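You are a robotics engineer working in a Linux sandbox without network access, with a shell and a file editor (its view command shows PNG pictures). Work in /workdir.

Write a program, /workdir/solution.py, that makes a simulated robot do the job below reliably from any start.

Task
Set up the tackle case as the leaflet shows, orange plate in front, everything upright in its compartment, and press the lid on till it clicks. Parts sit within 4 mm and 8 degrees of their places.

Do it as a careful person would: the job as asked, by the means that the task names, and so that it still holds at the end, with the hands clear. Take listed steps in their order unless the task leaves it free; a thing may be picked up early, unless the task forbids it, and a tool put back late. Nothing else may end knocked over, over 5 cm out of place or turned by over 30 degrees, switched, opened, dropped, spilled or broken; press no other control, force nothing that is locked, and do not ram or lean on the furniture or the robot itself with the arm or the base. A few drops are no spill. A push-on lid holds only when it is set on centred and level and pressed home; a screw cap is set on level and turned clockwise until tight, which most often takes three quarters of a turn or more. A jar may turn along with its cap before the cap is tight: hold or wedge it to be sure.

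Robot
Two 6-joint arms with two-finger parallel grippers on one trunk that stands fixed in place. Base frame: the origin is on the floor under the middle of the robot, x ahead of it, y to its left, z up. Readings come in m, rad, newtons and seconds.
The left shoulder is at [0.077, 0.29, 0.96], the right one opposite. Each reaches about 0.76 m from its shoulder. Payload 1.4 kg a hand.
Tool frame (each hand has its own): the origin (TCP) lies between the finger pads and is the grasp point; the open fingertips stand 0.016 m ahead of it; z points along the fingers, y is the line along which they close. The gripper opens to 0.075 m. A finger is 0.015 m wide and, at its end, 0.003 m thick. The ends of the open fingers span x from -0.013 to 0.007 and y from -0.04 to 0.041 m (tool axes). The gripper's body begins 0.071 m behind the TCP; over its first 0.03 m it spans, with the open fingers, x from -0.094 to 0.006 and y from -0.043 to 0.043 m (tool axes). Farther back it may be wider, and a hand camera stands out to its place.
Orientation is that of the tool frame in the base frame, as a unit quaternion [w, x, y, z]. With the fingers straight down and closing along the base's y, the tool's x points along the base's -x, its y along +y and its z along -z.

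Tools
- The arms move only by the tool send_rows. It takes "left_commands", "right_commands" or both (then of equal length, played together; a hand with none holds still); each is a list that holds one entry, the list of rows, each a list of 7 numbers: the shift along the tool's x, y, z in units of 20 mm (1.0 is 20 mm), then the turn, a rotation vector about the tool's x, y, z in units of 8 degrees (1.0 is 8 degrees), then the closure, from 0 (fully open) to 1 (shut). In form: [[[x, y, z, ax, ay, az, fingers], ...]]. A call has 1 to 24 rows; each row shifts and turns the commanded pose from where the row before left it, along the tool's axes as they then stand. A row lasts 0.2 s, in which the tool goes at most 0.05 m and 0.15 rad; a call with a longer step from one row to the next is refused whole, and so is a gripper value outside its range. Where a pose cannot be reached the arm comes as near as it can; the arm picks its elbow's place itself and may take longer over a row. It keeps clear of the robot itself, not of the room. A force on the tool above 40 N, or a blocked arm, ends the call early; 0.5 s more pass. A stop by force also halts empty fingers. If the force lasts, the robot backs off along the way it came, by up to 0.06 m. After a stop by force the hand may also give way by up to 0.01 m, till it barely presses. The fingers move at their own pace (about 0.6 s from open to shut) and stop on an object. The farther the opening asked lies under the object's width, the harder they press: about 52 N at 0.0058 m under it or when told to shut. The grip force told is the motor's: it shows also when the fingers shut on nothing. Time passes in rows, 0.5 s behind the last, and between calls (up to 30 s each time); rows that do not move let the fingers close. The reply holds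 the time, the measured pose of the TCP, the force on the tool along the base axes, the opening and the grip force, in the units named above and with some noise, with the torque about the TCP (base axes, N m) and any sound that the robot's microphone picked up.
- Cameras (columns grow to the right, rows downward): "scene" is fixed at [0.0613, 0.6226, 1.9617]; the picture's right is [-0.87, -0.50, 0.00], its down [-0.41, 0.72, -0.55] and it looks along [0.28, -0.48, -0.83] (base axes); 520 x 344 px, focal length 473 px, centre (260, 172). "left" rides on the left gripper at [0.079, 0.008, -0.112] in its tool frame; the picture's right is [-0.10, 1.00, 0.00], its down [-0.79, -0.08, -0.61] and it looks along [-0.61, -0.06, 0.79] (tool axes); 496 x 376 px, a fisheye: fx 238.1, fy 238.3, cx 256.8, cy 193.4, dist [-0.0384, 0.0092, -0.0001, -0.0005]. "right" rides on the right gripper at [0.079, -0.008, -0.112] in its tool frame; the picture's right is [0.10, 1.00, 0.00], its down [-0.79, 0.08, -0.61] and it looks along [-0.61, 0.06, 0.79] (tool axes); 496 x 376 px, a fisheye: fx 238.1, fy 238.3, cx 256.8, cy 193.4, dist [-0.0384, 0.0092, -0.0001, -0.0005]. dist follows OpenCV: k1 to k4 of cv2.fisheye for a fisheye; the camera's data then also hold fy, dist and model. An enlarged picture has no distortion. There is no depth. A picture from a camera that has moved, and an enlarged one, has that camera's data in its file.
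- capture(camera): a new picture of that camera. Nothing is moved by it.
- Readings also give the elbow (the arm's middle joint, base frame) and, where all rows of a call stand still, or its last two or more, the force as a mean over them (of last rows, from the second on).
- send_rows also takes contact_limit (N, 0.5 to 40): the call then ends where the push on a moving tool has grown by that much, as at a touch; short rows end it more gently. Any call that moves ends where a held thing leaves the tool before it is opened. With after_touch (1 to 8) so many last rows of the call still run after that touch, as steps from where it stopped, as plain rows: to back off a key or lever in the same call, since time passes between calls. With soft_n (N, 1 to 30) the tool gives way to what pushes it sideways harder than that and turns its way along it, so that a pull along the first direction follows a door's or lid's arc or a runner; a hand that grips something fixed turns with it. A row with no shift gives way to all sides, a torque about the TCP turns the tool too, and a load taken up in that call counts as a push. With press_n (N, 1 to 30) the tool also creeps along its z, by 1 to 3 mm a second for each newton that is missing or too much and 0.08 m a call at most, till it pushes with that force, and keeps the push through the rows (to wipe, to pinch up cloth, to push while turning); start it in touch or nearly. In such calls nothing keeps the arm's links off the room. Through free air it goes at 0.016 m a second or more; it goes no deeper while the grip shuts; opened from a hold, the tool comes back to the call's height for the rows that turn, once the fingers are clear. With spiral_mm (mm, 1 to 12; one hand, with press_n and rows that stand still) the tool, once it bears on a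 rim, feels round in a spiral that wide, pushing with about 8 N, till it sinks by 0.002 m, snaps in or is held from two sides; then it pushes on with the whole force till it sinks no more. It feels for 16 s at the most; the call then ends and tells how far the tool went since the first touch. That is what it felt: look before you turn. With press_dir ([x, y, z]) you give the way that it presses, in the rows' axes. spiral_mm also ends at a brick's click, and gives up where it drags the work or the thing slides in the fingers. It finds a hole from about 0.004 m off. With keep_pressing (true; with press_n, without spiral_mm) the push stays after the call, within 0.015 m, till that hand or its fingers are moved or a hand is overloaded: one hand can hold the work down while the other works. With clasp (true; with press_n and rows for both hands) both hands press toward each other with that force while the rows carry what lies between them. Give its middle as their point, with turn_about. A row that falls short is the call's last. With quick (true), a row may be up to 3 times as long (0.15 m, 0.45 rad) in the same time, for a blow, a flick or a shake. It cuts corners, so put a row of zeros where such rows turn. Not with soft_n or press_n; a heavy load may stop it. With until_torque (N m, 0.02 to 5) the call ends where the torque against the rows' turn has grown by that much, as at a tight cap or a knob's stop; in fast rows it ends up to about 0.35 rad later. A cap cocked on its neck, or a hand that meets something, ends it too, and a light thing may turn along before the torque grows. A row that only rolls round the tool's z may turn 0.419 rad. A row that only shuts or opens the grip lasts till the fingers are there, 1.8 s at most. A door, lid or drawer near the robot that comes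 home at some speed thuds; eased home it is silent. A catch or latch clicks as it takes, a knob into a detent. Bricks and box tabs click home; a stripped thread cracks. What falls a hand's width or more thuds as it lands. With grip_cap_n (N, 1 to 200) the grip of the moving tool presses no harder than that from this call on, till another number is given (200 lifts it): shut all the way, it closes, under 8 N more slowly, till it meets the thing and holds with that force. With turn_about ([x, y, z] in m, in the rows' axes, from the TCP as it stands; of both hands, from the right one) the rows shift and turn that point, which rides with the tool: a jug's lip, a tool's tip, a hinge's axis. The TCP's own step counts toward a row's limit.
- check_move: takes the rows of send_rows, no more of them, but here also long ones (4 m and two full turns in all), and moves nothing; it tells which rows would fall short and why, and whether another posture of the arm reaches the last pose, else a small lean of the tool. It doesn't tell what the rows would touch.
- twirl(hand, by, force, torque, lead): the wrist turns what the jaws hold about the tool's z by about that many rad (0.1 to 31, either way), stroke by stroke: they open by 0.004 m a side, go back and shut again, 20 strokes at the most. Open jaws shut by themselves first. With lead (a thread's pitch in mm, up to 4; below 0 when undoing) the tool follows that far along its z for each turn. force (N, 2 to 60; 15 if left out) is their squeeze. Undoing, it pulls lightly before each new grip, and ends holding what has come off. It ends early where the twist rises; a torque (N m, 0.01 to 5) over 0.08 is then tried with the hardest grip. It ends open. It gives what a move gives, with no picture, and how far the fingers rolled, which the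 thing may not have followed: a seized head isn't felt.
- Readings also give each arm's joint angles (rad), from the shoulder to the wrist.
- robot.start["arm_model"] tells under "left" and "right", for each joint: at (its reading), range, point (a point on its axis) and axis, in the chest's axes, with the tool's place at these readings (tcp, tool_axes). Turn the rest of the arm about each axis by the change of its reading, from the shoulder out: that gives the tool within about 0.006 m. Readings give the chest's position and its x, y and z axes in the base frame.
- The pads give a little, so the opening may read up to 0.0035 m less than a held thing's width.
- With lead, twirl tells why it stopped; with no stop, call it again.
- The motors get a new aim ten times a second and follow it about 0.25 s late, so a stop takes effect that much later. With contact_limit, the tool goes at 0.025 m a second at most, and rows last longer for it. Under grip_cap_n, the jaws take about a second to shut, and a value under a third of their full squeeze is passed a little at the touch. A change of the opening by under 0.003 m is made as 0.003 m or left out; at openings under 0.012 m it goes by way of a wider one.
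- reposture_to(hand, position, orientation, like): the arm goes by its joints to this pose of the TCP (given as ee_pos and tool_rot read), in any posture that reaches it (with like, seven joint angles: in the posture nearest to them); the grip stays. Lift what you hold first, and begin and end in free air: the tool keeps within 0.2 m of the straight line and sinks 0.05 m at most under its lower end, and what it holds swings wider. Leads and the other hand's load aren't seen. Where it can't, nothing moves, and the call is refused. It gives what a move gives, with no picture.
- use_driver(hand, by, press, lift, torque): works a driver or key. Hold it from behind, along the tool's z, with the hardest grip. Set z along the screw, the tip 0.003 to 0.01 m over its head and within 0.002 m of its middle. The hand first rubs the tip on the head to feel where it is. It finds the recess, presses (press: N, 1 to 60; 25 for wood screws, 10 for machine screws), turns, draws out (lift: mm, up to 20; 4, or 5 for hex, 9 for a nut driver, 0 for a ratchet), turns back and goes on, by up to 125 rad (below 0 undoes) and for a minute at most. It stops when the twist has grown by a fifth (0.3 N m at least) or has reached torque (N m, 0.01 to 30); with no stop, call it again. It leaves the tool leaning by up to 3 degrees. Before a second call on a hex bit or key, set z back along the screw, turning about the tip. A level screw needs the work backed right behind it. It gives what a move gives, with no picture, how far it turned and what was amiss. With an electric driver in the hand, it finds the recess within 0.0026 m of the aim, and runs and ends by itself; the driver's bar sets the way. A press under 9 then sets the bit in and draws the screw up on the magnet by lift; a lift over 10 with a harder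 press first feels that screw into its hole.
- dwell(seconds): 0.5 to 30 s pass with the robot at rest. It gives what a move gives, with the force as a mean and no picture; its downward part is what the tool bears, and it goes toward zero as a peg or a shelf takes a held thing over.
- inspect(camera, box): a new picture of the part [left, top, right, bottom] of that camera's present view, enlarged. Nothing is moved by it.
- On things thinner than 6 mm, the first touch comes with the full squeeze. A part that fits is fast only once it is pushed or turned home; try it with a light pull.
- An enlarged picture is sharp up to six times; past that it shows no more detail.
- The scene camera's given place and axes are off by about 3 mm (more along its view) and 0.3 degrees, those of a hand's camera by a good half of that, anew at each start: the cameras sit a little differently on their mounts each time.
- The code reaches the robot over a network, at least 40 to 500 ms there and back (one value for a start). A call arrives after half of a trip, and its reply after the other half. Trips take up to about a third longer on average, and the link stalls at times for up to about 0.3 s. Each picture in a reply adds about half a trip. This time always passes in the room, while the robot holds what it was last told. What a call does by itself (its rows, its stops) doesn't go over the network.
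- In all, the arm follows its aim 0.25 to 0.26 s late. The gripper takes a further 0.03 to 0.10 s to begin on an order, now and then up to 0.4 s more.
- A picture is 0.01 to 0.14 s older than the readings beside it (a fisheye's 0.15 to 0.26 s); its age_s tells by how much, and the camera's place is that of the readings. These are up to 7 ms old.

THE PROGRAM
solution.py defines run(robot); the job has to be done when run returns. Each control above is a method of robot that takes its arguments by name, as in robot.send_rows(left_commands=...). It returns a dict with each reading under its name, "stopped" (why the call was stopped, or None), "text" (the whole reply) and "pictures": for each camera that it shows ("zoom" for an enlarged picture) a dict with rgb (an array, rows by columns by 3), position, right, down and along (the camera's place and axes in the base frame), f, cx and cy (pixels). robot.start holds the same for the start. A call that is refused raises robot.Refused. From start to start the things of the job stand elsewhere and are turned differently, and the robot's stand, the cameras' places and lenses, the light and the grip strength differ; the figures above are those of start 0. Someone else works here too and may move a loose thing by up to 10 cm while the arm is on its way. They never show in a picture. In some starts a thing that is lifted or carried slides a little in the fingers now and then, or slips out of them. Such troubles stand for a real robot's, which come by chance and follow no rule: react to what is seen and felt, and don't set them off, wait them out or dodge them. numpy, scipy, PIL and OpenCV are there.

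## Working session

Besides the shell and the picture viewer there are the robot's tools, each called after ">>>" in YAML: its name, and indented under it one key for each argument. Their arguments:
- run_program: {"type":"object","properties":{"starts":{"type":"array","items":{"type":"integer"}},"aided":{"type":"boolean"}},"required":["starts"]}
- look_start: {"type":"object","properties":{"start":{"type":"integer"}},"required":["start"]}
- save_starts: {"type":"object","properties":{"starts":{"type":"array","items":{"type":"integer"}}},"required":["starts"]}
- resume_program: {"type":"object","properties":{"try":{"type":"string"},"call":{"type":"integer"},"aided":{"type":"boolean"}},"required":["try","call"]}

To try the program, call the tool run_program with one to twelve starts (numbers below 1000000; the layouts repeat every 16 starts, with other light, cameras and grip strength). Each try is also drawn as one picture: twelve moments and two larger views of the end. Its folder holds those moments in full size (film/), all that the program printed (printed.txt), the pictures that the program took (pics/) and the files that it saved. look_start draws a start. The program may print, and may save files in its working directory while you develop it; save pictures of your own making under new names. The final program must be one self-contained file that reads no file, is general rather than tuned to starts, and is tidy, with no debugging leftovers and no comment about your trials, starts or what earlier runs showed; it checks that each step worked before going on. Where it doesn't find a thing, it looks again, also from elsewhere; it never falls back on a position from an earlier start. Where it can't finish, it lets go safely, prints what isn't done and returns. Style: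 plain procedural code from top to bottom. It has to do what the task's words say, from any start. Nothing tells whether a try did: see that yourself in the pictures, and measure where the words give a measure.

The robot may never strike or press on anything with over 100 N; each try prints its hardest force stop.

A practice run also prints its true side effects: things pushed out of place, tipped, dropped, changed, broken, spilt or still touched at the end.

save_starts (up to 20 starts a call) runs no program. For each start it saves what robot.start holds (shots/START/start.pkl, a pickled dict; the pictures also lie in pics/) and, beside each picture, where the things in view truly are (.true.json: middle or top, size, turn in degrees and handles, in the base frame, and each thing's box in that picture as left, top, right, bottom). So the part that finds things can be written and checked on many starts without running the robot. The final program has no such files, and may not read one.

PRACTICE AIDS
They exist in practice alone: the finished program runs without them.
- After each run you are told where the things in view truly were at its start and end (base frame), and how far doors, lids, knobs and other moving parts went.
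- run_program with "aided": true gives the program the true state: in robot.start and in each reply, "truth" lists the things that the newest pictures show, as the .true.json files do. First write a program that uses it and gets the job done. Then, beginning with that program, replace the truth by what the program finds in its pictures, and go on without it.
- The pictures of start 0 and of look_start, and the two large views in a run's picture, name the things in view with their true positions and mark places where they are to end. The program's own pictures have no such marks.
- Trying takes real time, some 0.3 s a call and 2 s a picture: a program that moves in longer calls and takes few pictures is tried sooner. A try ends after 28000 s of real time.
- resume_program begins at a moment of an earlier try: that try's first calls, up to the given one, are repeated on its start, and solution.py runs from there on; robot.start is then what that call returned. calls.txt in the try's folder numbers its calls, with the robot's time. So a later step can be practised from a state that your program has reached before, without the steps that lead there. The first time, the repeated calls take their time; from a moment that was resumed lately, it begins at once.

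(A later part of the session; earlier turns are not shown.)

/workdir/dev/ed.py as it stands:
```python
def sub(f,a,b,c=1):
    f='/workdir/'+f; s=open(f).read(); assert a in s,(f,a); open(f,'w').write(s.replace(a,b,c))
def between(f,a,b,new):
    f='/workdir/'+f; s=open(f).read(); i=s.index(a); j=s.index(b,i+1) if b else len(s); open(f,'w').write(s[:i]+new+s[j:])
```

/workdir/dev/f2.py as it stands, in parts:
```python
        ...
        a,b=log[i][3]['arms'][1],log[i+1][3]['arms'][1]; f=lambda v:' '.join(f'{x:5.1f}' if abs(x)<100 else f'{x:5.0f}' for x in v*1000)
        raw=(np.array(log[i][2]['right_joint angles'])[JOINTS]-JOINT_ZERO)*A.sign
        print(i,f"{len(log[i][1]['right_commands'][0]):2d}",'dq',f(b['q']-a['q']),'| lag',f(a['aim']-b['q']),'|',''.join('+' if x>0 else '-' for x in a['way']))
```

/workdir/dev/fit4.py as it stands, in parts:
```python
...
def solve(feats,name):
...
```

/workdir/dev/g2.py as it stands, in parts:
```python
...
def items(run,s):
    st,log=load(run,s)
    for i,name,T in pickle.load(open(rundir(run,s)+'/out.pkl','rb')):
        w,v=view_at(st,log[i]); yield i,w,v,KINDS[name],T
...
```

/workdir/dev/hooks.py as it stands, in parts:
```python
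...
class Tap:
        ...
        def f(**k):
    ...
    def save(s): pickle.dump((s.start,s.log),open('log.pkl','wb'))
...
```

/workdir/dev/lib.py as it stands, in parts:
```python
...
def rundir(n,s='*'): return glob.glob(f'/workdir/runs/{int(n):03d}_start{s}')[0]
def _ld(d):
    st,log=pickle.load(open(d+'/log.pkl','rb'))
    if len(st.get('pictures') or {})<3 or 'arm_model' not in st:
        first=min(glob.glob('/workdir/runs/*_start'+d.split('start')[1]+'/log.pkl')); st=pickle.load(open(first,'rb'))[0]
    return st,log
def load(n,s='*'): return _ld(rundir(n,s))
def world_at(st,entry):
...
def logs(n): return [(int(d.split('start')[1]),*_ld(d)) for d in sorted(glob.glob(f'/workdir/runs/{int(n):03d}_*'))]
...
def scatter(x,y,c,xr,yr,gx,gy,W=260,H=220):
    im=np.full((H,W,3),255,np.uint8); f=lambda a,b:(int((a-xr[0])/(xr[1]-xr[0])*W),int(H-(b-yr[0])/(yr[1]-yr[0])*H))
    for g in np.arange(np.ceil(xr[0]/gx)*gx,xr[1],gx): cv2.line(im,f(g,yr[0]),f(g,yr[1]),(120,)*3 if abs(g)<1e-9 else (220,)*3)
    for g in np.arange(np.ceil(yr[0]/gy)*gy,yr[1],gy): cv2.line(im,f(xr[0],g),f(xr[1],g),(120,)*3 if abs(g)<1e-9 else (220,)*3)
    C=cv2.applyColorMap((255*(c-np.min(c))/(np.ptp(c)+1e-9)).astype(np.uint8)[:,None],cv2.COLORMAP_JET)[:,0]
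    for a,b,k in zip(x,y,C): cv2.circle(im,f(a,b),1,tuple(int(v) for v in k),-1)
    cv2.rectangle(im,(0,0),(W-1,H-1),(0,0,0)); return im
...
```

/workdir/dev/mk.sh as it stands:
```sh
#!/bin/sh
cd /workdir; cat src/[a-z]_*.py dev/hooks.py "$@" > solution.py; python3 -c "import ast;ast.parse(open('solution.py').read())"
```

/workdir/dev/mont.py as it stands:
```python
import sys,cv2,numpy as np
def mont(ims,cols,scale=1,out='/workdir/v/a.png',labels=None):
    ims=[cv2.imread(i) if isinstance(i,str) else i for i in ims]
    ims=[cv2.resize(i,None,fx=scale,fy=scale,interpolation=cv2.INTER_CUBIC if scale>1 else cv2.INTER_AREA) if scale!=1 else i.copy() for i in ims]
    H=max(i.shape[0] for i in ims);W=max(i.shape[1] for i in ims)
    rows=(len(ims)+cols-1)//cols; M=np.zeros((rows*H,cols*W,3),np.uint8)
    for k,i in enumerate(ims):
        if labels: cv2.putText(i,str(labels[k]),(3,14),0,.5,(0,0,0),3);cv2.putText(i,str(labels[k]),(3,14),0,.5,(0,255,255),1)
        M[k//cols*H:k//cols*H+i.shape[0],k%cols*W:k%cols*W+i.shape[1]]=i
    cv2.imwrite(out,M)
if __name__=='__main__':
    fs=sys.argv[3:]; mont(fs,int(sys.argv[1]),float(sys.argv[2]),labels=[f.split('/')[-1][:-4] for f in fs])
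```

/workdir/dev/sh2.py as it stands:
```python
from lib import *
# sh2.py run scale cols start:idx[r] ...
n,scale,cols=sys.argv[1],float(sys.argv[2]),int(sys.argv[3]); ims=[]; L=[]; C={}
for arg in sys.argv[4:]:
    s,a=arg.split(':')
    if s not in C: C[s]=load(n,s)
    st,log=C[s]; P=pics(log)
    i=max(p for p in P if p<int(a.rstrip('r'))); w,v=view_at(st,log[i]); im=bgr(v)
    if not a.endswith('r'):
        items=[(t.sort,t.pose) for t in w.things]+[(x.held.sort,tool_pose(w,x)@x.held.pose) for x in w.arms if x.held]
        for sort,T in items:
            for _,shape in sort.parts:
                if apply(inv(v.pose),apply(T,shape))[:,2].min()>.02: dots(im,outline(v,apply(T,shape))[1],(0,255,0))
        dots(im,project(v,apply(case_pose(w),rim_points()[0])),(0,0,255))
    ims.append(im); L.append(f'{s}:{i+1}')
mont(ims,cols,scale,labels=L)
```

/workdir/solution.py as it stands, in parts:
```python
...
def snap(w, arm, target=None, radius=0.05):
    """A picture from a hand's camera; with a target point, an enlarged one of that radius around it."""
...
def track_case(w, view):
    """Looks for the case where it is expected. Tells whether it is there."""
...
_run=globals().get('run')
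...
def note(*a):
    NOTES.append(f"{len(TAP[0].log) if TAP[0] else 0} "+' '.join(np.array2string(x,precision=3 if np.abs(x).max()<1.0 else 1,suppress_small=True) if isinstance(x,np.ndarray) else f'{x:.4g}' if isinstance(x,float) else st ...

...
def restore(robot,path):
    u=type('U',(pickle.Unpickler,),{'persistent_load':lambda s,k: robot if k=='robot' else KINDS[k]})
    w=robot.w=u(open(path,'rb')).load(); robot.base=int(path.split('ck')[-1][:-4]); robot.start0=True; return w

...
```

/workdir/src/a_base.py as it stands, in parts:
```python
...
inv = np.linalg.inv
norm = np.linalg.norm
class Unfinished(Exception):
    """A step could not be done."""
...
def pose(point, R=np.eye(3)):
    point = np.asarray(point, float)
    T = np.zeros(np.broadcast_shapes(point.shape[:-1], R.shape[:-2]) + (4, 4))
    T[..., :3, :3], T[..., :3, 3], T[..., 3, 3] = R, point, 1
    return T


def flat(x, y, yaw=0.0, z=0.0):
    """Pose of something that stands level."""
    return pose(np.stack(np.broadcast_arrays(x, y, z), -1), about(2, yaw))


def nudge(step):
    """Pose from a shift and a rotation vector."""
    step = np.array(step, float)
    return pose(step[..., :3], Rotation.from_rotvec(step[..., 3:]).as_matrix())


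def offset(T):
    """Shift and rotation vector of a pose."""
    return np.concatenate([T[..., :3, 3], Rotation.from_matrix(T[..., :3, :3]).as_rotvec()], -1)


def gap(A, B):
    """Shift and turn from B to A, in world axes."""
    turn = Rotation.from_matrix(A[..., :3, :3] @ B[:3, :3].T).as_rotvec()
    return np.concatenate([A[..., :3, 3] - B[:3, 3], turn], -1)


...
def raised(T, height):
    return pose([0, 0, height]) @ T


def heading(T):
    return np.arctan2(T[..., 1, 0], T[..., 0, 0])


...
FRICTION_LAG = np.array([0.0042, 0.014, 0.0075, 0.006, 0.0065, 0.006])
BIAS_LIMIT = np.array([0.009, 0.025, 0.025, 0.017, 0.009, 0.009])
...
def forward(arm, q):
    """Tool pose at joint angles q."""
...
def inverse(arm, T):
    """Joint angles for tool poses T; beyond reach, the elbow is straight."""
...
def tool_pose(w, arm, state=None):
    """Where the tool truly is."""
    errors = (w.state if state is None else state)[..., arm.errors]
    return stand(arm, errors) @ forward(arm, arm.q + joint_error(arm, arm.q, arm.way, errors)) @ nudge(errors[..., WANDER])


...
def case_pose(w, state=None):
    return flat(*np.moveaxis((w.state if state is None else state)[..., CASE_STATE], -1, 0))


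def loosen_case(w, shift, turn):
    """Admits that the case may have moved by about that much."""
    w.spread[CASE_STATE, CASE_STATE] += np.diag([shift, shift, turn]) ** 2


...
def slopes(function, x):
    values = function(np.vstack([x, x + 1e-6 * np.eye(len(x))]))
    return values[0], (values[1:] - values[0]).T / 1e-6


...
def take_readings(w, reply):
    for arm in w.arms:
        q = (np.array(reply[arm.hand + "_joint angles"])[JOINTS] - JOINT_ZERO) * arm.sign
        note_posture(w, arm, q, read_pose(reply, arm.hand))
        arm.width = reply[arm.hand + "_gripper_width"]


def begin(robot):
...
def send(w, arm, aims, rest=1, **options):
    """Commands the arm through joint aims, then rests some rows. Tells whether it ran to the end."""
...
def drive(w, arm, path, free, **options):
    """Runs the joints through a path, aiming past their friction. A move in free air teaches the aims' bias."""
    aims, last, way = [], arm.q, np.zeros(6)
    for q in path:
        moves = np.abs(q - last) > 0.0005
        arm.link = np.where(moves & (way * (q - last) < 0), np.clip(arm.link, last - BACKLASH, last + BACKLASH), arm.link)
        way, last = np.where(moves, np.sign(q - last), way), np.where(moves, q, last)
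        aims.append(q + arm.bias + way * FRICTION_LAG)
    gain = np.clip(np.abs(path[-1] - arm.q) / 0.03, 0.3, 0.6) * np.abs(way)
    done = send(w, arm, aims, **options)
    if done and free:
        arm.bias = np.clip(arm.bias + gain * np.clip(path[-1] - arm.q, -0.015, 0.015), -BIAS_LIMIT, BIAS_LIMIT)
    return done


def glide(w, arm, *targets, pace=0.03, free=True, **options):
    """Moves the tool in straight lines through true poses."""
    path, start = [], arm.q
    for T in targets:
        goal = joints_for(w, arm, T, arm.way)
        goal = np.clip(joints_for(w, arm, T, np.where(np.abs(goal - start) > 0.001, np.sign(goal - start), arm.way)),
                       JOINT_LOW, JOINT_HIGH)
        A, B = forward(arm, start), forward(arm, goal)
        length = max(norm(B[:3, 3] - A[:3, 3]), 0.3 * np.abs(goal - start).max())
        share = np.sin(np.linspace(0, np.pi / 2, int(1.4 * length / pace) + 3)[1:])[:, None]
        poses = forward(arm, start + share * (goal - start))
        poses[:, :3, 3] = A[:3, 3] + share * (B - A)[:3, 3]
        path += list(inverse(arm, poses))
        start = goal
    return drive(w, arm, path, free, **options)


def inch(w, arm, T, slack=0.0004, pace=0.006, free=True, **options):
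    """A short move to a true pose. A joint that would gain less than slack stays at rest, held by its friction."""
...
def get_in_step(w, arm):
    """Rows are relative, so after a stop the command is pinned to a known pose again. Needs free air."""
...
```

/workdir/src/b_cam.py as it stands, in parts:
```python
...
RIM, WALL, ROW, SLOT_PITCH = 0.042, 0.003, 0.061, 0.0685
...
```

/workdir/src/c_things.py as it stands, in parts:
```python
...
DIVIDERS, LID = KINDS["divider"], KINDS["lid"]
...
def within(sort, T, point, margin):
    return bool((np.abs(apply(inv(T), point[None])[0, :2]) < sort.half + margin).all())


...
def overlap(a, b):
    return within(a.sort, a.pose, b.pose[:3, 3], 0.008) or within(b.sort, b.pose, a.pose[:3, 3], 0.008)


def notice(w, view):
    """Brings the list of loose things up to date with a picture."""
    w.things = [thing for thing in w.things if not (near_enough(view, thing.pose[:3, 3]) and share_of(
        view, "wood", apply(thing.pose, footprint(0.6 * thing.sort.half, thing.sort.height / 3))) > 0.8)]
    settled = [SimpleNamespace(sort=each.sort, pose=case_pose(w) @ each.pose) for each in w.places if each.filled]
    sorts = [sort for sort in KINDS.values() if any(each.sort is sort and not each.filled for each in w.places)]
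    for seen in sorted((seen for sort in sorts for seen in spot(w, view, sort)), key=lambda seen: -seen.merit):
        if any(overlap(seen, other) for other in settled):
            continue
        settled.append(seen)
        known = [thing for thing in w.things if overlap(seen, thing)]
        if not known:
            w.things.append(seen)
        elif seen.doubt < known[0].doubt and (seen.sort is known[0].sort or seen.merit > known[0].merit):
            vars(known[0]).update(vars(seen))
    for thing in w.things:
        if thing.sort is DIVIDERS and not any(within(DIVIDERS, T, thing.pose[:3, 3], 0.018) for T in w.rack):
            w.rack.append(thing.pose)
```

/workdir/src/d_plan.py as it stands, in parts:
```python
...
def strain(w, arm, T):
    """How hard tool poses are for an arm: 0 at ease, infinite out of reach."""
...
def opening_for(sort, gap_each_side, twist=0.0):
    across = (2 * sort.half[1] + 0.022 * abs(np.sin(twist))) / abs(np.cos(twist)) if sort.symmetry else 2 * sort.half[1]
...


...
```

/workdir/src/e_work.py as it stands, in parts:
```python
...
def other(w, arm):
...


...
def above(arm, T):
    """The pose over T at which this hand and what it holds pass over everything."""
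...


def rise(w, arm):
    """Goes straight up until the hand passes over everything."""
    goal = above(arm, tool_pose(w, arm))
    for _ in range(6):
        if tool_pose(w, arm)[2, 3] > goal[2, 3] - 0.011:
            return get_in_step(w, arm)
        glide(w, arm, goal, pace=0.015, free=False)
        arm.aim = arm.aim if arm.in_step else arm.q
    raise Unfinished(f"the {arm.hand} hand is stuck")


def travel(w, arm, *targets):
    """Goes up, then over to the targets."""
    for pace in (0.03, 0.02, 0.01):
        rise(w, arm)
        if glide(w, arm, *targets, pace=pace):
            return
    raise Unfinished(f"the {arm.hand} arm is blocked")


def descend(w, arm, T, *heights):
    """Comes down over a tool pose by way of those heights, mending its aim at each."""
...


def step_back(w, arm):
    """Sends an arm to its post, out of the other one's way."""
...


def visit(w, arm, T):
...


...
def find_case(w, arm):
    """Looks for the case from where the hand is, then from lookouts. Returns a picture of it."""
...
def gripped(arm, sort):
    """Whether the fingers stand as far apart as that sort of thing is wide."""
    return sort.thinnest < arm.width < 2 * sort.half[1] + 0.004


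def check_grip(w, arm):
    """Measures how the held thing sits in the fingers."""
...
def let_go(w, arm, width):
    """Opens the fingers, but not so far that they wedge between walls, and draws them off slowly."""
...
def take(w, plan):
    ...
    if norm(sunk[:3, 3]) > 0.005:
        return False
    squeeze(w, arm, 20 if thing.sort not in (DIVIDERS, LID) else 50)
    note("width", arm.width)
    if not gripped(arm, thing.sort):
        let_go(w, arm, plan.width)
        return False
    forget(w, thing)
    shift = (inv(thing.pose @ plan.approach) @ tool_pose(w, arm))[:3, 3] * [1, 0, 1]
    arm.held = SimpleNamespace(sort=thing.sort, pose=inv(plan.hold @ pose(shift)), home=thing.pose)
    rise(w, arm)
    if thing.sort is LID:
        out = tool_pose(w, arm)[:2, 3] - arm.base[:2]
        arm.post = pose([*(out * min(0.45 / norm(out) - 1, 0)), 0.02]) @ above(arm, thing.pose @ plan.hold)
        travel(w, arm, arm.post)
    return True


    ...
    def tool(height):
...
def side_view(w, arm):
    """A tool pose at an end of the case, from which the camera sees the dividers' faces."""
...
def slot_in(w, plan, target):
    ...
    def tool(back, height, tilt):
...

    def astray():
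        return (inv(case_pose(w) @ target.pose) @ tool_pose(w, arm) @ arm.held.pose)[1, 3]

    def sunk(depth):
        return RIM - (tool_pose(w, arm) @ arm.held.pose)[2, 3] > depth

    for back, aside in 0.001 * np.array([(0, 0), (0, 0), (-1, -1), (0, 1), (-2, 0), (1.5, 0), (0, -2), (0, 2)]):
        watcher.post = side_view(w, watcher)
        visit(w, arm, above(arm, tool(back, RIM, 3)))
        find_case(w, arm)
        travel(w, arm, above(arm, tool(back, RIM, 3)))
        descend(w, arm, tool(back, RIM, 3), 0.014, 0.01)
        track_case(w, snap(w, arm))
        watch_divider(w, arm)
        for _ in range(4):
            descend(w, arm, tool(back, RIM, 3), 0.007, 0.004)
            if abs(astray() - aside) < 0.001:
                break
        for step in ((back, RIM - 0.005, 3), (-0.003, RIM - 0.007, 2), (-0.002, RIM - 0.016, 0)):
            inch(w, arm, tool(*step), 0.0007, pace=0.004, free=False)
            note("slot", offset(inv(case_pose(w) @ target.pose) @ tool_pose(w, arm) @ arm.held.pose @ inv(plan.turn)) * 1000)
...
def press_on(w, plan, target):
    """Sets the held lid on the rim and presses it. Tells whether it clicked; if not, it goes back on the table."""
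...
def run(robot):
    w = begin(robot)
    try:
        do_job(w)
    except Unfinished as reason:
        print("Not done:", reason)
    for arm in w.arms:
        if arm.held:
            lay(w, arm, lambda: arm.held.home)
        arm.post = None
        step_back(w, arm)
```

```bash
cd /workdir/dev; cat > q12.py <<'E'
from lib import *
# per start/arm: end-of-move lag (aim-q) by direction, mrad
D=[]
for n in sys.argv[1:]:
  for s,st,log in logs(n):
    prev={}
    for i,e in enumerate(log[:-1]):
        if e[0]!='send_rows' or e[2]['stopped'] or 'out of reach' in e[2]['text'] or 'press_n' in e[1]: continue
        h=int('right_commands' in e[1]); rows=np.array(e[1][('left','right')[h]+'_commands'][0])
        if np.abs(rows[-1,:6]).max()>0: continue
        w=world_at(st,e); a=w.arms[h]; q0=a.q.copy(); aim=a.aim.copy(); take_readings(w,e[2]); T=tool_pose(w,a)
        D.append(np.r_[int(n)*1000+s,h,i+1,len(rows),T[2,3],a.width,q0,a.q,aim,e[2][a.hand+'_ft_force']])
D=np.array(D); np.save('/workdir/dev/lag.npy',D)
for s in np.unique(D[:,0]):
    for h in (0,1):
        d=D[(D[:,0]==s)&(D[:,1]==h)&(D[:,4]>.045)]; dq=d[:,12:18]-d[:,6:12]; lag=(d[:,18:24]-d[:,12:18])*1000; out=[]
        for j in range(6):
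            p,m=lag[(dq[:,j]>.004),j],lag[(dq[:,j]<-.004),j]; f=lambda x:'%3.0f~%1.0f'%(np.median(x),np.median(np.abs(x-np.median(x)))*1.5) if len(x)>5 else '  -  '
            out.append(f(m)+' '+f(p))
        print(int(s),'LR'[h],' | '.join(out))
E
python3 q12.py 36
```

```text
36066 L  -7~3   1~3 | -12~5  14~5 | -13~8   1~10 |  -6~7   4~6 |  -6~5   5~4 |  -5~5   4~4
36066 R  -4~3   6~2 | -17~10  10~7 | -11~10   4~10 |  -6~7   6~10 |  -5~8   6~4 |  -5~5   8~3
36068 L  -3~1   3~2 | -14~6  12~6 | -11~10   6~8 |  -7~9   8~9 |  -5~3   6~4 |  -5~4   5~4
36068 R  -5~2   5~3 | -17~9  11~4 |  -4~11  10~11 |  -9~8   1~9 |  -6~5   5~3 |  -5~4   4~4
36070 L  -2~2   6~3 | -19~10   7~4 |  -2~13  11~9 |  -8~6   4~8 |  -6~6   7~3 |  -3~3   9~4
36070 R  -7~3   2~3 | -14~5  12~5 | -13~7   5~8 |  -7~5   6~7 |  -7~4   5~3 |  -6~3   6~7
36071 L  -6~2   5~2 | -12~4  12~4 | -12~6   4~9 |  -5~9   7~6 |  -5~6   4~4 |  -5~3   4~4
36071 R  -5~3   5~2 | -11~7   9~6 | -10~7   2~3 |  -5~3   9~5 |  -5~4   -   |  -4~5   -  
36076 L  -4~3   5~3 | -16~7   8~6 | -10~10  10~9 |  -8~7   5~6 |  -4~5   8~4 |  -7~6   4~5
36076 R  -6~3   2~5 | -10~7  16~6 | -21~11  -7~7 |   1~6  11~6 |  -7~4   3~6 |  -6~4   3~5
36077 L  -2~2   5~3 | -11~6  15~6 | -13~9   2~8 |  -6~7   4~6 |  -6~4   5~2 |  -3~6   6~3
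36077 R  -2~1   7~2 | -14~7  12~5 |  -2~9   8~9 | -13~8  -1~7 |  -8~3   8~3 |  -4~2   8~4
36078 L  -4~2   3~2 | -13~5  12~5 | -15~9  -1~9 |  -1~8  10~5 |  -5~3   7~3 |  -6~4   6~5
36078 R  -2~3   5~2 | -13~7  15~7 | -19~11  -2~10 |   3~7  12~8 |  -5~4   5~3 |  -4~4   5~4
36079 L  -9~3   1~2 | -16~4   8~7 | -12~8   5~6 |  -5~6   9~6 |  -5~3   6~3 |  -8~5   2~3
36079 R  -4~2   4~2 | -13~8  13~6 | -10~8   2~9 |  -7~7   5~7 |  -6~4   6~3 |  -6~4   5~4
```

```bash
cd /workdir/dev; python3 q12.py 34 35 36 > /dev/null; cat > q13.py <<'E'
from lib import *
D=np.load('lag.npy'); st,log=load(36,66); arm=begin(SimpleNamespace(start=st)).arms[0]
D=D[D[:,4]>.045]; q0,q,aim=D[:,6:12],D[:,12:18],D[:,18:24]; dq=q-q0; lag=aim-q
P=[1,2,3]; full=(np.abs(dq[:,P])>.004).all(1)
key=D[:,0]*2+D[:,1]; R=np.zeros((len(D),6)); 
for k in np.unique(key):
    m=key==k
    for j in range(6):
        mm=m&(np.abs(dq[:,j])>.004); R[m,j]=lag[m,j]-FRICTION_LAG[j]*np.sign(dq[m,j])-np.median((lag[:,j]-FRICTION_LAG[j]*np.sign(dq[:,j]))[mm])
def task(q,r):
    q=q.copy(); q[:,0]=0; q[:,4:]=0; r=r.copy(); r[:,[0,4,5]]=0; A,B=forward(arm,q),forward(arm,q+r); return np.c_[(B-A)[:,[0,2],3],r.sum(1)]*1000
E=task(q,R); mad=lambda x:np.median(np.abs(x),0)*1.48
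for lo,hi in((.3,.7),(.7,1),(1,1.4),(1.4,2.5)):
  for nm,sel in(('short',D[:,3]<=3),('mid',(D[:,3]>3)&(D[:,3]<8)),('long',D[:,3]>=8)):
    m=full&(q[:,2]>lo)&(q[:,2]<hi)&sel; print(lo,nm,m.sum(),'joint',mad(R[m][:,P]*1000).round(1),'task r,z,pitch',mad(E[m]).round(1),E[m].std(0).round(1))
m=full; i=np.flatnonzero(m); 
for gapn in (1,2,5,20):
    a,b=i[:-gapn],i[gapn:]; ok=key[a]==key[b]; print(gapn,[round(np.corrcoef(np.clip(E[a[ok],c],-4,4),np.clip(E[b[ok],c],-4,4))[0,1],2) for c in range(3)],[round(np.corrcoef(R[a[ok],c],R[b[ok],c])[0,1],2) for c in range(6)])
print(np.corrcoef(R[full][:,P].T).round(2))
# regression of residual on direction pattern and size of move
X=np.c_[np.sign(dq[:,P]),np.clip(dq[:,P],-.05,.05)*20,np.ones(len(D))][full]; 
for j in P: c=np.linalg.lstsq(X,R[full,j]*1000,rcond=None)[0]; print(j,c.round(1),(R[full,j]*1000).std().round(1),(R[full,j]*1000-X@c).std().round(1))
E
python3 q13.py
```

```text
0.3 short 22 joint [13.2 31.6 19.9] task r,z,pitch [ 2.8  4.1 10.7] [ 2.6  5.2 11. ]
0.3 mid 29 joint [16.3 25.4 14.9] task r,z,pitch [ 3.   6.3 21.7] [ 5.5 12.2 31.6]
0.3 long 32 joint [13.1 19.2 13.9] task r,z,pitch [ 1.9  3.2 10.1] [ 2.6  5.9 14.8]
0.7 short 159 joint [10.  15.4 10.3] task r,z,pitch [1.5 2.8 8.4] [2.  4.9 9.9]
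0.7 mid 369 joint [ 9.3 13.1 10. ] task r,z,pitch [1.4 2.5 6.4] [ 1.8  6.3 10. ]
0.7 long 437 joint [ 7.1 14.5  9.7] task r,z,pitch [1.5 1.9 6.5] [2.4 3.6 9.7]
1 short 106 joint [ 6.9 12.3  8.6] task r,z,pitch [1.7 2.4 7.8] [ 4.   5.1 10.5]
1 mid 412 joint [5.8 8.7 6.9] task r,z,pitch [1.  1.6 5. ] [2.5 6.  7.5]
1 long 528 joint [6.  9.5 8.2] task r,z,pitch [1.3 1.6 6.5] [ 4.4  4.4 12.1]
1.4 short 489 joint [5.2 5.9 5.6] task r,z,pitch [1.1 1.1 4.2] [1.6 1.6 5.3]
1.4 mid 1026 joint [4.1 5.7 6.3] task r,z,pitch [1. 1. 4.] [ 7.5  3.8 26. ]
1.4 long 1448 joint [7.4 7.8 6.2] task r,z,pitch [1.7 2.2 9.3] [15.1  3.7 43.1]
1 [np.float64(0.25), np.float64(0.2), np.float64(0.1)] [np.float64(-0.11), np.float64(0.55), np.float64(0.59), np.float64(0.62), np.float64(0.27), np.float64(0.69)]
2 [np.float64(0.23), np.float64(0.18), np.float64(0.08)] [np.float64(0.61), np.float64(0.63), np.float64(0.72), np.float64(0.45), np.float64(0.56), np.float64(0.73)]
5 [np.float64(0.08), np.float64(0.12), np.float64(-0.01)] [np.float64(0.18), np.float64(0.56), np.float64(0.56), np.float64(-0.27), np.float64(0.26), np.float64(0.73)]
20 [np.float64(0.06), np.float64(0.07), np.float64(0.02)] [np.float64(-0.28), np.float64(0.04), np.float64(0.07), np.float64(-0.0), np.float64(0.23), np.float64(-0.1)]
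[[ 1.   -0.8  -0.24]
 [-0.8   1.   -0.08]
 [-0.24 -0.08  1.  ]]
1 [-1.7 -1.5 -1.5 -0.5  5.7  3.4  3. ] 19.4 19.0
2 [ 0.2  2.   3.6 -1.  -8.  -7.9 -3.2] 31.0 30.8
3 [-0.8 -3.6 -7.5  0.6  1.5  5.8  0.2] 27.6 27.5
```

```bash
cd /workdir/dev; cat > q14.py <<'E'
from lib import *
D=np.load('lag.npy'); ims=[]
for s,h in((36066,1),(36077,0),(36076,1)):
    d=D[(D[:,0]==s)&(D[:,1]==h)&(D[:,4]>.045)]; q0,q,aim=d[:,6:12],d[:,12:18],d[:,18:24]; dq=q-q0; r=(aim-q-FRICTION_LAG*np.sign(dq))*1000
    for j in range(6):
        m=np.abs(dq[:,j])>.004; ims.append(scatter(np.arange(len(d))[m],r[m,j],q[m,2],(0,len(d)),(-40,40),50,10,W=500,H=150))
mont([ims[k*6+j] for j in range(6) for k in range(3)],3)
E
python3 q14.py
```

```text
(no output)
```

View /workdir/v/a.png

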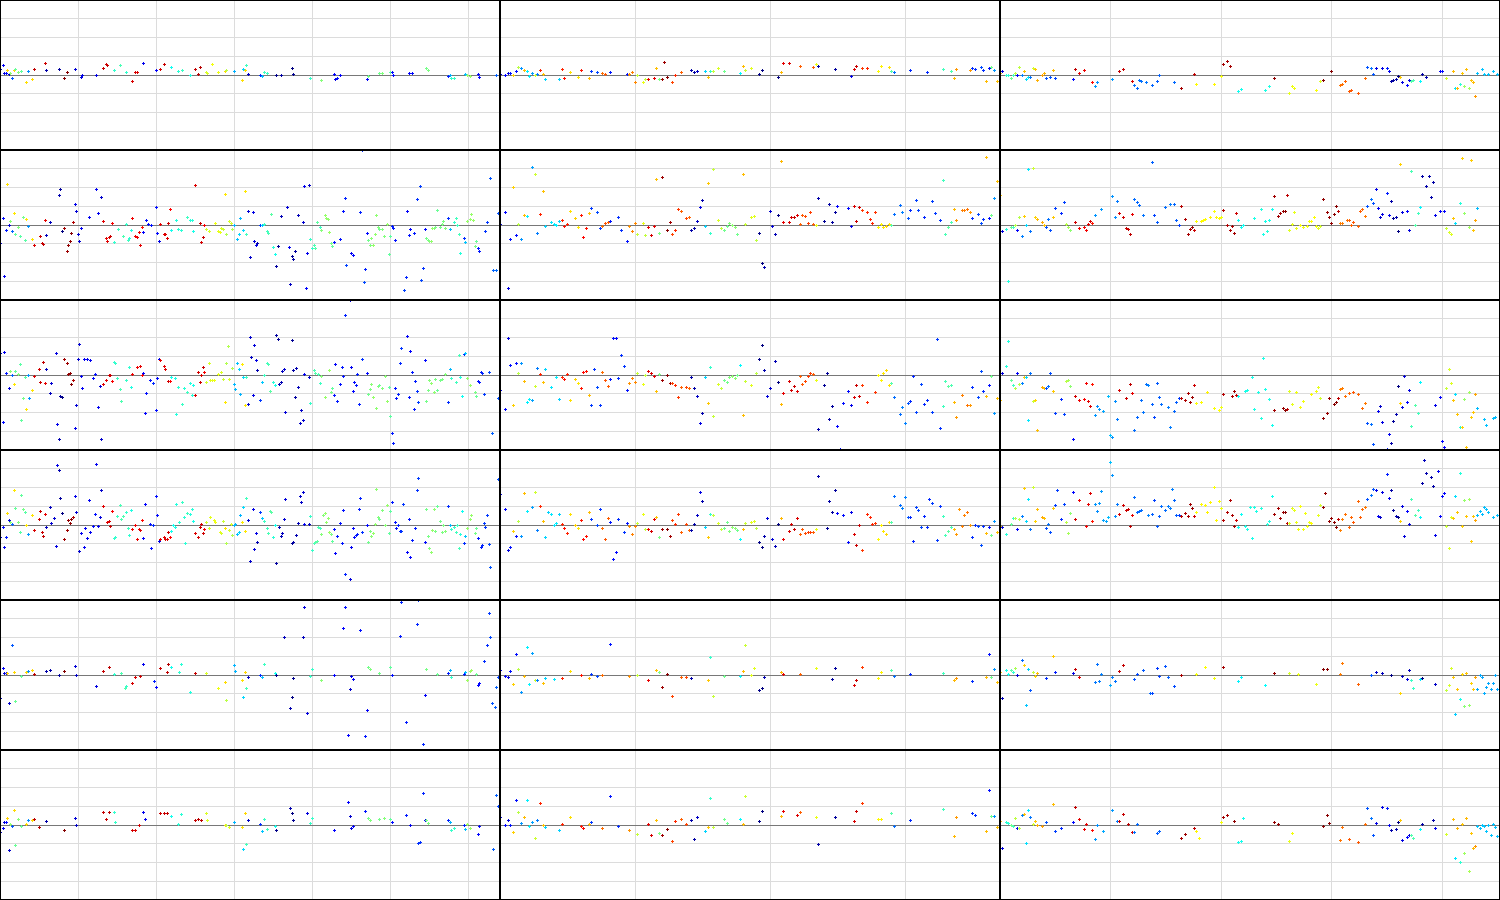

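```bash
cd /workdir/dev; cat > q15.py <<'E'
from lib import *
D=np.load('lag.npy'); st,log=load(36,66); arm=begin(SimpleNamespace(start=st)).arms[0]
import os
if not os.path.exists('repo.pkl'):
    R={}
    for n in (34,35,36):
        for s,st,log in logs(n):
            for h in (0,1): R[n*1000+s,h]=[i+1 for i,e in enumerate(log) if e[0]=='reposture_to' and e[1]['hand']==('left','right')[h]]
    pickle.dump(R,open('repo.pkl','wb'))
R=pickle.load(open('repo.pkl','rb'))
since=np.zeros(len(D)); 
for k,d in enumerate(D):
    r=max([x for x in R[int(d[0]),int(d[1])] if x<d[2]],default=0); same=k and (D[k-1,:2]==d[:2]).all()
    m=(D[:,0]==d[0])&(D[:,1]==d[1])&(D[:,2]>r)&(D[:,2]<=d[2]); since[k]=D[m,3].sum()
np.save('since.npy',since)
q0,q,aim=D[:,6:12],D[:,12:18],D[:,18:24]; dq=q-q0; r=(aim-q-FRICTION_LAG*np.sign(dq))*1000; mad=lambda x:np.median(np.abs(x))*1.48
for lo,hi in((0,30),(30,100),(100,300),(300,600),(600,1200),(1200,5000)):
    m=(since>lo)&(since<=hi)&(D[:,4]>.045)&(q[:,2]>1.2)
    print(lo,m.sum(),['%.1f/%.1f'%(np.median(x),mad(x)) for x in [r[m&(np.abs(dq[:,j])>.004),j] for j in range(6)]])
E
python3 q15.py
```

```text
0 64 ['0.5/2.0', '0.7/10.5', '-6.7/10.9', '-2.0/5.4', '1.2/2.6', '1.0/3.5']
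30 220 ['-0.2/1.7', '-0.0/5.2', '-2.5/6.1', '-0.0/5.6', '0.3/3.1', '-0.3/3.8']
100 650 ['-0.1/2.4', '-0.0/5.6', '-2.8/6.7', '1.6/7.1', '-0.1/3.9', '0.2/4.3']
300 854 ['-0.1/3.2', '-2.6/6.3', '-2.0/6.7', '-0.3/6.6', '-0.4/4.0', '-0.2/4.1']
600 2049 ['-0.2/3.6', '-2.4/6.7', '-2.1/8.5', '0.4/7.8', '-0.4/4.0', '0.1/4.6']
1200 1120 ['0.6/4.2', '-1.6/7.8', '-4.5/10.3', '0.0/7.7', '-0.2/4.5', '-0.4/5.5']
```

```bash
cd /workdir/dev; cat > q16.py <<'E'
from lib import *
D=np.load('lag.npy'); st,log=load(36,66); arm=begin(SimpleNamespace(start=st)).arms[0]
q0,q,aim=D[:,6:12],D[:,12:18],D[:,18:24]; dq=q-q0; moved=np.abs(dq)>.003; free=(D[:,4]>.045)
Js=np.array([slopes(lambda x:gap(forward(arm,x),forward(arm,y)),y)[1] for y in q]); Ji=np.linalg.inv(Js)
def score(pred,F,name):
    r=(aim-q-F*np.sign(dq)-pred)*moved; E=np.einsum('nij,nj->ni',Js,r)*1000; m=moved[:,1:4].all(1)&free&(np.abs(r).max(1)<.08)
    h=norm(E[:,:2],axis=1); out=[]
    for s in (m&(q[:,2]<1.1),m&(q[:,2]>=1.1)):
        out.append('h %.2f/%.2f z %.2f/%.2f rot %.1f'%(np.median(h[s]),np.percentile(h[s],90),np.median(np.abs(E[s,2])),np.percentile(np.abs(E[s,2]),90),np.median(norm(E[s,3:],axis=1))))
    print(name,' | '.join(out))
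def ema(F,lo,hi):
    P=np.zeros_like(q)
    for k in range(len(D)):
        if k==0 or (D[k-1,:2]!=D[k,:2]).any(): b=np.zeros(6)
        P[k]=b
        if free[k]: b=np.clip(b+np.clip(np.abs(dq[k])/.03,lo,hi)*moved[k]*np.clip(aim[k]-q[k]-F*np.sign(dq[k])-b,-.015,.015),-BIAS_LIMIT,BIAS_LIMIT)
    return P
def kal(F,qj,qt,nt,nr,nj):
    P=np.zeros_like(q)
    for k in range(len(D)):
        if k==0 or (D[k-1,:2]!=D[k,:2]).any(): b=np.zeros(6); S=np.eye(6)*.005**2
        P[k]=b; T=Ji[k]@np.diag(np.repeat([nt,nr],3)**2)@Ji[k].T; S=S+qj**2*np.eye(6)+qt**2*T
        m=moved[k]
        if free[k] and m.any():
            N=(T+nj**2*np.eye(6))[np.ix_(m,m)]; y=(aim[k]-q[k]-F*np.sign(dq[k])-b)[m]; C=S[np.ix_(m,m)]+N
            d=y@np.linalg.solve(C,y)/m.sum(); C=S[np.ix_(m,m)]+N*max(1,d/2)
            K=S[:,m]@inv(C); b=b+K@y; S=S-K@S[m]
    return P
F=FRICTION_LAG
score(0*q,F,'none'); score(ema(F,.3,.6),F,'ema'); score(ema(F,.15,.15),F,'ema.15'); score(ema(F,.25,.25),F,'ema.25')
for p in((.0003,.15,.0008,.003,.002),(.0003,.3,.0008,.003,.002),(.0006,.15,.0008,.003,.002),(.0003,.3,.0006,.003,.004),(.0001,.25,.0008,.005,.002)): score(kal(F,*p),F,str(p))
for F in ([.0042,.012,.0075,.006,.0065,.006],[.0042,.014,.0055,.006,.0065,.006],[.0042,.014,.0095,.006,.0065,.006],[.0042,.014,.0075,.008,.0065,.006],[.0042,.014,.0075,.004,.0065,.006]):
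    F=np.array(F); score(kal(F,.0003,.2,.0008,.003,.002),F,str(F))
E
python3 q16.py
```

```text
none h 1.82/4.30 z 2.27/9.09 rot 8.8 | h 1.78/3.98 z 1.76/4.91 rot 7.5
ema h 1.71/3.87 z 1.94/9.34 rot 8.6 | h 1.40/3.69 z 1.21/4.55 rot 6.9
ema.15 h 1.60/3.74 z 1.93/8.77 rot 8.1 | h 1.36/3.47 z 1.16/4.48 rot 6.2
ema.25 h 1.59/3.77 z 1.96/8.98 rot 8.3 | h 1.34/3.48 z 1.14/4.43 rot 6.3
(0.0003, 0.15, 0.0008, 0.003, 0.002) h 1.61/3.75 z 1.72/8.41 rot 8.0 | h 1.37/3.65 z 1.12/4.60 rot 6.6
(0.0003, 0.3, 0.0008, 0.003, 0.002) h 1.59/3.69 z 1.72/8.50 rot 8.1 | h 1.38/3.69 z 1.13/4.59 rot 6.7
(0.0006, 0.15, 0.0008, 0.003, 0.002) h 1.59/3.69 z 1.73/8.39 rot 8.1 | h 1.36/3.63 z 1.13/4.57 rot 6.7
(0.0003, 0.3, 0.0006, 0.003, 0.004) h 1.56/3.60 z 1.75/8.33 rot 7.8 | h 1.35/3.50 z 1.13/4.49 rot 6.6
(0.0001, 0.25, 0.0008, 0.005, 0.002) h 1.58/3.76 z 1.74/8.42 rot 7.9 | h 1.37/3.64 z 1.13/4.60 rot 6.6
[0.004 0.012 0.007 0.006 0.006 0.006] h 1.62/3.77 z 2.02/8.63 rot 8.5 | h 1.38/3.64 z 1.12/4.47 rot 6.5
[0.004 0.014 0.005 0.006 0.006 0.006] h 1.66/3.71 z 1.93/8.51 rot 8.5 | h 1.52/3.70 z 1.33/4.55 rot 6.9
[0.004 0.014 0.009 0.006 0.006 0.006] h 1.73/3.89 z 1.60/8.38 rot 8.0 | h 1.57/3.85 z 1.13/4.70 rot 7.2
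[0.004 0.014 0.007 0.008 0.006 0.006] h 1.72/3.97 z 1.76/8.38 rot 8.9 | h 1.47/3.88 z 1.12/4.60 rot 7.0
[0.004 0.014 0.007 0.004 0.006 0.006] h 1.65/3.64 z 1.68/8.29 rot 7.5 | h 1.42/3.51 z 1.13/4.56 rot 7.1
```

```bash
cd /workdir; python3 dev/sh2.py 36 0.85 3 66:861 66:864 66:923 66:926 66:940 66:985
```

```text
(no output)
```

View /workdir/v/a.png

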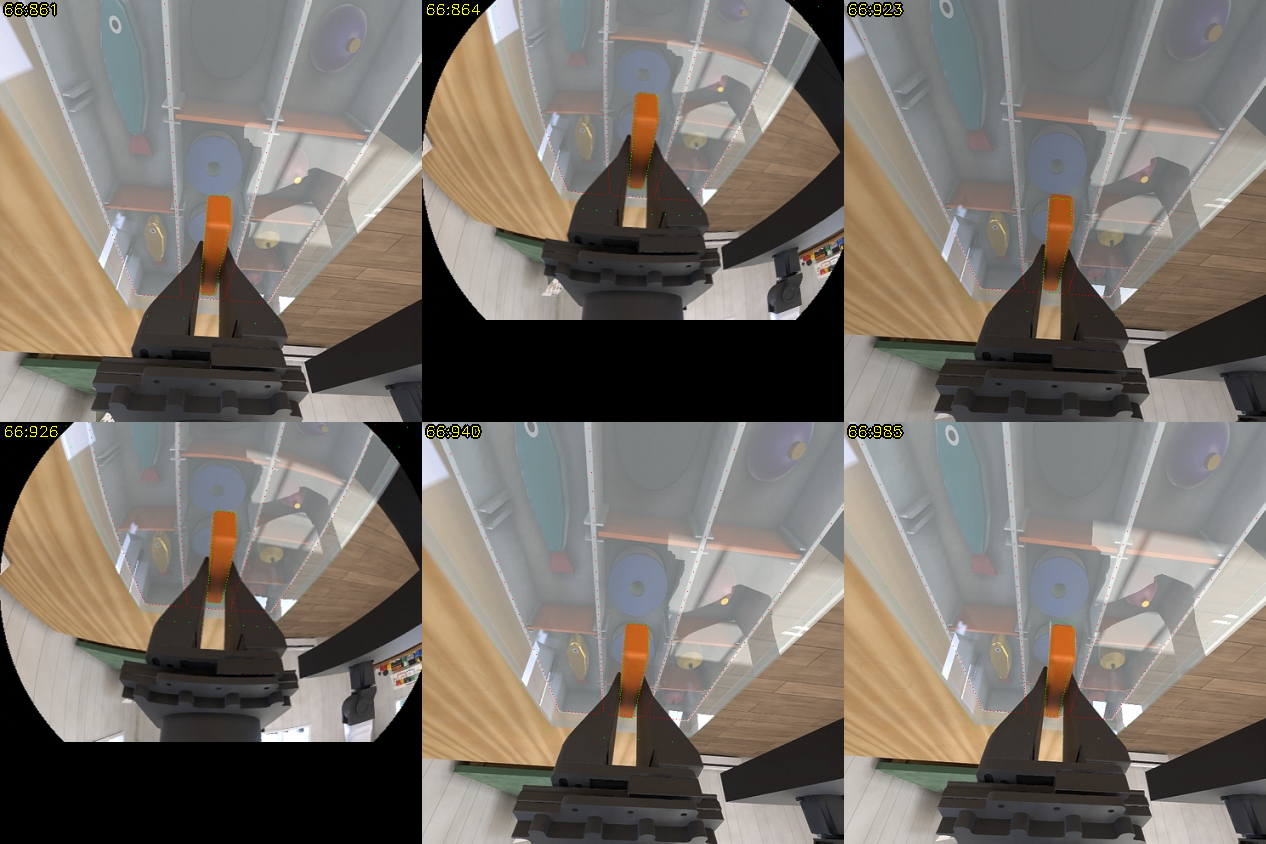

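```bash
cd /workdir
cat > /tmp/e.py <<'E'
import sys; sys.path.insert(0,'/workdir/dev')
from ed import *
A,C,P,W='src/a_base.py','src/c_things.py','src/d_plan.py','src/e_work.py'
sub(A,'''    gain = np.clip(np.abs(path[-1] - arm.q) / 0.03, 0.3, 0.6) * np.abs(way)
    done = send(w, arm, aims, **options)
    if done and free:
        arm.bias = np.clip(arm.bias + gain * np.clip(path[-1] - arm.q, -0.015, 0.015), -BIAS_LIMIT, BIAS_LIMIT)
''','''    done = send(w, arm, aims, **options)
    if done and free:
        arm.bias = np.clip(arm.bias + 0.22 * np.abs(way) * np.clip(path[-1] - arm.q, -0.02, 0.02), -BIAS_LIMIT, BIAS_LIMIT)
''')
sub(A,'"""Moves the tool in straight lines through true poses."""','"""Moves the tool in straight lines through true poses. A load that is level at both ends stays level."""')
sub(A,'''        path += list(inverse(arm, poses))
''','''        if arm.held:
            first, up = (A @ arm.held.pose)[:3, 2], (poses @ arm.held.pose)[:, :3, 2]
            levelling = Rotation.from_rotvec(np.cross(up, first + share * (up[-1] - first)))
            poses[:, :3, :3] = levelling.as_matrix() @ poses[:, :3, :3]
        path += list(inverse(arm, poses))
''')
between(C,'    for thing in w.things:\n        if thing.sort is DIVIDERS and not any','',
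'''    handles = [thing for thing in w.things if thing.sort is LID]
    w.things = [thing for thing in w.things if thing.sort in sorts
                and not (thing.sort is DIVIDERS and any(overlap(thing, lid) for lid in handles))]
    racked = [thing.pose for thing in w.things if thing.sort is DIVIDERS]
    for T in racked:
        apart = [norm(gap(T, other)[:2]) for other in racked + w.rack]
        if sum(each < 0.018 for each in apart) == 1 and sum(each < 0.05 for each in apart) > 1:
            w.rack.append(T)
''')
between(W,'def rise(','def travel(','''def rise(w, arm):
    """Goes up until the hand passes over everything; at the end of its reach, inwards as well."""
    goal = above(arm, tool_pose(w, arm))
    for attempt in range(8):
        if tool_pose(w, arm)[2, 3] > goal[2, 3] - 0.011:
            return get_in_step(w, arm)
        if attempt and strain(w, arm, goal) == np.inf:
            goal = drawn_in(arm, goal, norm(goal[:2, 3] - arm.base[:2]) - 0.015)
        glide(w, arm, goal, pace=0.015, free=False)
        arm.aim = arm.aim if arm.in_step else arm.q
    raise Unfinished(f"the {arm.hand} hand is stuck")


''')
sub(W,'def rise(','''def drawn_in(arm, T, reach):
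    """Tool pose T, moved towards the arm's base until it is within that reach."""
    out = T[:2, 3] - arm.base[:2]
    return pose([*(out * min(reach / norm(out) - 1, 0)), 0]) @ T


def rise(''')
sub(W,'''        out = tool_pose(w, arm)[:2, 3] - arm.base[:2]
        arm.post = pose([*(out * min(0.45 / norm(out) - 1, 0)), 0.02]) @ above(arm, thing.pose @ plan.hold)
''','''        arm.post = raised(drawn_in(arm, above(arm, thing.pose @ plan.hold), 0.45), 0.02)
''')
sub(W,'''    return sort.thinnest < arm.width < 2 * sort.half[1] + 0.004''','''    return sort.thinnest < arm.width < 2 * sort.half[1] + (0.01 if sort is LID else 0.004)''')
sub(W,'''    shift = (inv(thing.pose @ plan.approach) @ tool_pose(w, arm))[:3, 3] * [1, 0, 1]
    arm.held = SimpleNamespace(sort=thing.sort, pose=inv(plan.hold @ pose(shift)), home=thing.pose)
''','''    remaining = offset(inv(thing.pose @ plan.approach) @ tool_pose(w, arm)) * [1, 0, 1, 0, 1, 0]
    arm.held = SimpleNamespace(sort=thing.sort, pose=inv(plan.hold @ nudge(remaining)), home=thing.pose)
''')
sub(W,'''        watcher.post = side_view(w, watcher)
        visit(w, arm, above(arm, tool(back, RIM, 3)))
        find_case(w, arm)
''','''        visit(w, arm, above(arm, tool(back, RIM, 3)))
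        watcher.post = side_view(w, watcher)
        step_back(w, watcher)
        find_case(w, arm)
''')
E
python3 /tmp/e.py; grep -n "thing.sort in sorts" src/c_things.py
```

```text
260:    w.things = [thing for thing in w.things if thing.sort in sorts
```

```bash
cd /workdir; cat > /tmp/e.py <<'E'
import sys; sys.path.insert(0,'/workdir/dev')
from ed import *
A,C,P,W='src/a_base.py','src/c_things.py','src/d_plan.py','src/e_work.py'
between(C,'    for T in racked:','','''    for T in racked:
        in_a_row = sum(norm(gap(T, other)[:2]) < 0.05 for other in racked) > 1
        if in_a_row and not any(within(DIVIDERS, cell, T[:3, 3], 0.018) for cell in w.rack):
            w.rack.append(T)


''')
between(W,'def press_on(','# ---------------------------------------------------------------- packing','''def press_on(w, plan, target):
    """Sets the held lid on, in a loose grip that lets it settle, and presses it. Tells whether it clicked."""
    arm = plan.arm

    def tool(height):
        return raised(case_pose(w) @ target.pose @ plan.turn @ inv(arm.held.pose), height)

    visit(w, arm, above(arm, tool(0)))
    if not track_case(w, snap(w, arm)):
        step_back(w, arm)
        find_case(w, other(w, arm))
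        visit(w, arm, above(arm, tool(0)))
    check_grip(w, arm)
    descend(w, arm, tool(0), 0.028, 0.022)
    track_case(w, snap(w, arm))
    for _ in range(5):
        descend(w, arm, tool(0), 0.018, 0.014)
        miss = gap(tool_pose(w, arm), tool(0))
        note("over", miss * 1000)
        if norm(miss[:2]) < 0.0014 and abs(miss[5]) < 0.01:
            break
    for height in (0.007, -0.001):
        inch(w, arm, tool(height), 0.0007, free=False, grip_cap_n=6)
        note("lid", gap(tool_pose(w, arm), tool(0)) * 1000)
    w.heard = ""
    for push in ({"press_n": 18}, {"press_n": 26, "spiral_mm": 5, "grip_cap_n": 50}):
        if "snap" not in w.heard:
            send(w, arm, [arm.aim], rest=10, press_dir=(-tool_pose(w, arm)[2, :3]).tolist(), **push)
            arm.aim, arm.in_step = arm.q, False
            note("pressed", gap(tool_pose(w, arm), tool(0)) * 1000)
    loosen_case(w, 0.001, 0.005)
    left = tool_pose(w, arm) @ arm.held.pose
    w.things.append(SimpleNamespace(sort=LID, pose=flat(*left[:2, 3], heading(left), RIM - 0.002), doubt=0.0, merit=1.0))
    let_go(w, arm, opening_for(LID, 0.01))
    return "snap" in w.heard


''')
E
python3 /tmp/e.py
cat > dev/res.py <<'E'
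# res.py run:start:call ... [+xfile] -> solution.py that resumes from whichever of these checkpoints matches
import sys,os; from lib import *
out=[]; X=[a[1:] for a in sys.argv[1:] if a[0]=='+']
for a in sys.argv[1:]:
    if a[0]=='+': continue
    n,s,c=a.split(':'); d=rundir(n,s); f=f'{d}/ck{c}.key'
    if not os.path.exists(f):
        log=pickle.load(open(d+'/log.pkl','rb'))[1]; r=[e[2] for e in log[:int(c)] if 'left_joint angles' in e[2]][-1]
        open(f,'w').write(repr([r['time']/300]+list(r['left_joint angles'])+list(r['right_joint angles'])))
    out.append((f'{d}/ck{c}.pkl',eval(open(f).read())))
open('/tmp/xres.py','w').write(f'''
CKS={out!r}
def resumed(robot):
    r=robot.start; k=np.r_[r['time']/300,r['left_joint angles'],r['right_joint angles']]
    w=restore(robot,min(CKS,key=lambda c:norm(k-c[1]))[0])
    for name,value in vars(FRESH()).items(): vars(w).setdefault(name,value)
    return w
def FRESH(): return SimpleNamespace()
def exp(robot):
    w=resumed(robot); globals()['begin']=lambda r:w; globals()['set_up_case']=lambda w:None; _run(robot)
''')
os.system('/workdir/dev/mk.sh /tmp/xres.py '+' '.join(X))
E
for s in 66 68 76 77; do grep CK runs/036_start$s/notes.txt | tail -2 | tr '\n' ' '; done; python3 dev/res.py 36:66:824 36:68:855 36:77:903
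```

```text
824 CK 824 1101 CK 1101 822 CK 822 855 CK 855 806 CK 806 845 CK 845 871 CK 871 903 CK 903 
```

>>> resume_program:
  try: "036_start66"
  call: 824
  aided: true

```text
start 66: the program ran to its end; ended at 1464 s after 52 calls; force stops 0; side effects: none; picture: runs/037_start66/film.png
truly, at the start (base frame, m): tackle case middle [0.616, 0.066, 0.761], turned 79.0 degrees; divider middle [0.381, -0.216, 0.766], turned -91.0 degrees; divider middle [0.381, -0.252, 0.766], turned -91.0 degrees; divider middle [0.381, -0.288, 0.766], turned -91.0 degrees; divider middle [0.381, -0.324, 0.766], turned -91.0 degrees; divider middle [0.38, -0.36, 0.766], turned -91.0 degrees; divider middle [0.38, -0.396, 0.766], turned -91.0 degrees; gold jigging lure middle [0.385, 0.222, 0.748], turned 55.0 degrees; teal jigging lure middle [0.596, 0.436, 0.748], turned 96.0 degrees; green bait pot middle [0.508, 0.334, 0.752], turned 43.0 degrees; blue line spool middle [0.595, 0.349, 0.749], turned -36.0 degrees; blue line spool middle [0.443, -0.081, 0.749], turned -113.0 degrees; black bait pot middle [0.42, 0.314, 0.752], turned 3.0 degrees; red bobber middle [0.397, 0.059, 0.757], turned -71.0 degrees; yellow bobber middle [0.454, 0.215, 0.757], turned 148.0 degrees; pink depth weight middle [0.773, 0.246, 0.755], turned -65.0 degrees
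truly, at the end (base frame, m): tackle case middle [0.429, 0.064, 0.761], turned -88.0 degrees; divider middle [0.492, 0.067, 0.762], turned -87.0 degrees; divider middle [0.37, 0.061, 0.762], turned -88.0 degrees; divider middle [0.433, -0.004, 0.762], turned -88.0 degrees; divider middle [0.372, -0.007, 0.762], turned -88.0 degrees; divider middle [0.367, 0.13, 0.762], turned -88.0 degrees; divider middle [0.428, 0.132, 0.762], turned -88.0 degrees; gold jigging lure middle [0.489, 0.135, 0.752], turned -89.0 degrees; teal jigging lure middle [0.494, -0.005, 0.752], turned -88.0 degrees; green bait pot middle [0.427, 0.167, 0.756], turned 31.0 degrees; blue line spool middle [0.429, 0.095, 0.753], turned -48.0 degrees; blue line spool middle [0.434, 0.033, 0.753], turned -136.0 degrees; black bait pot middle [0.437, -0.04, 0.756], turned -10.0 degrees; red bobber middle [0.366, 0.164, 0.761], turned -56.0 degrees; yellow bobber middle [0.37, 0.095, 0.761], turned 150.0 degrees; pink depth weight middle [0.371, 0.026, 0.759], turned 163.0 degrees
```

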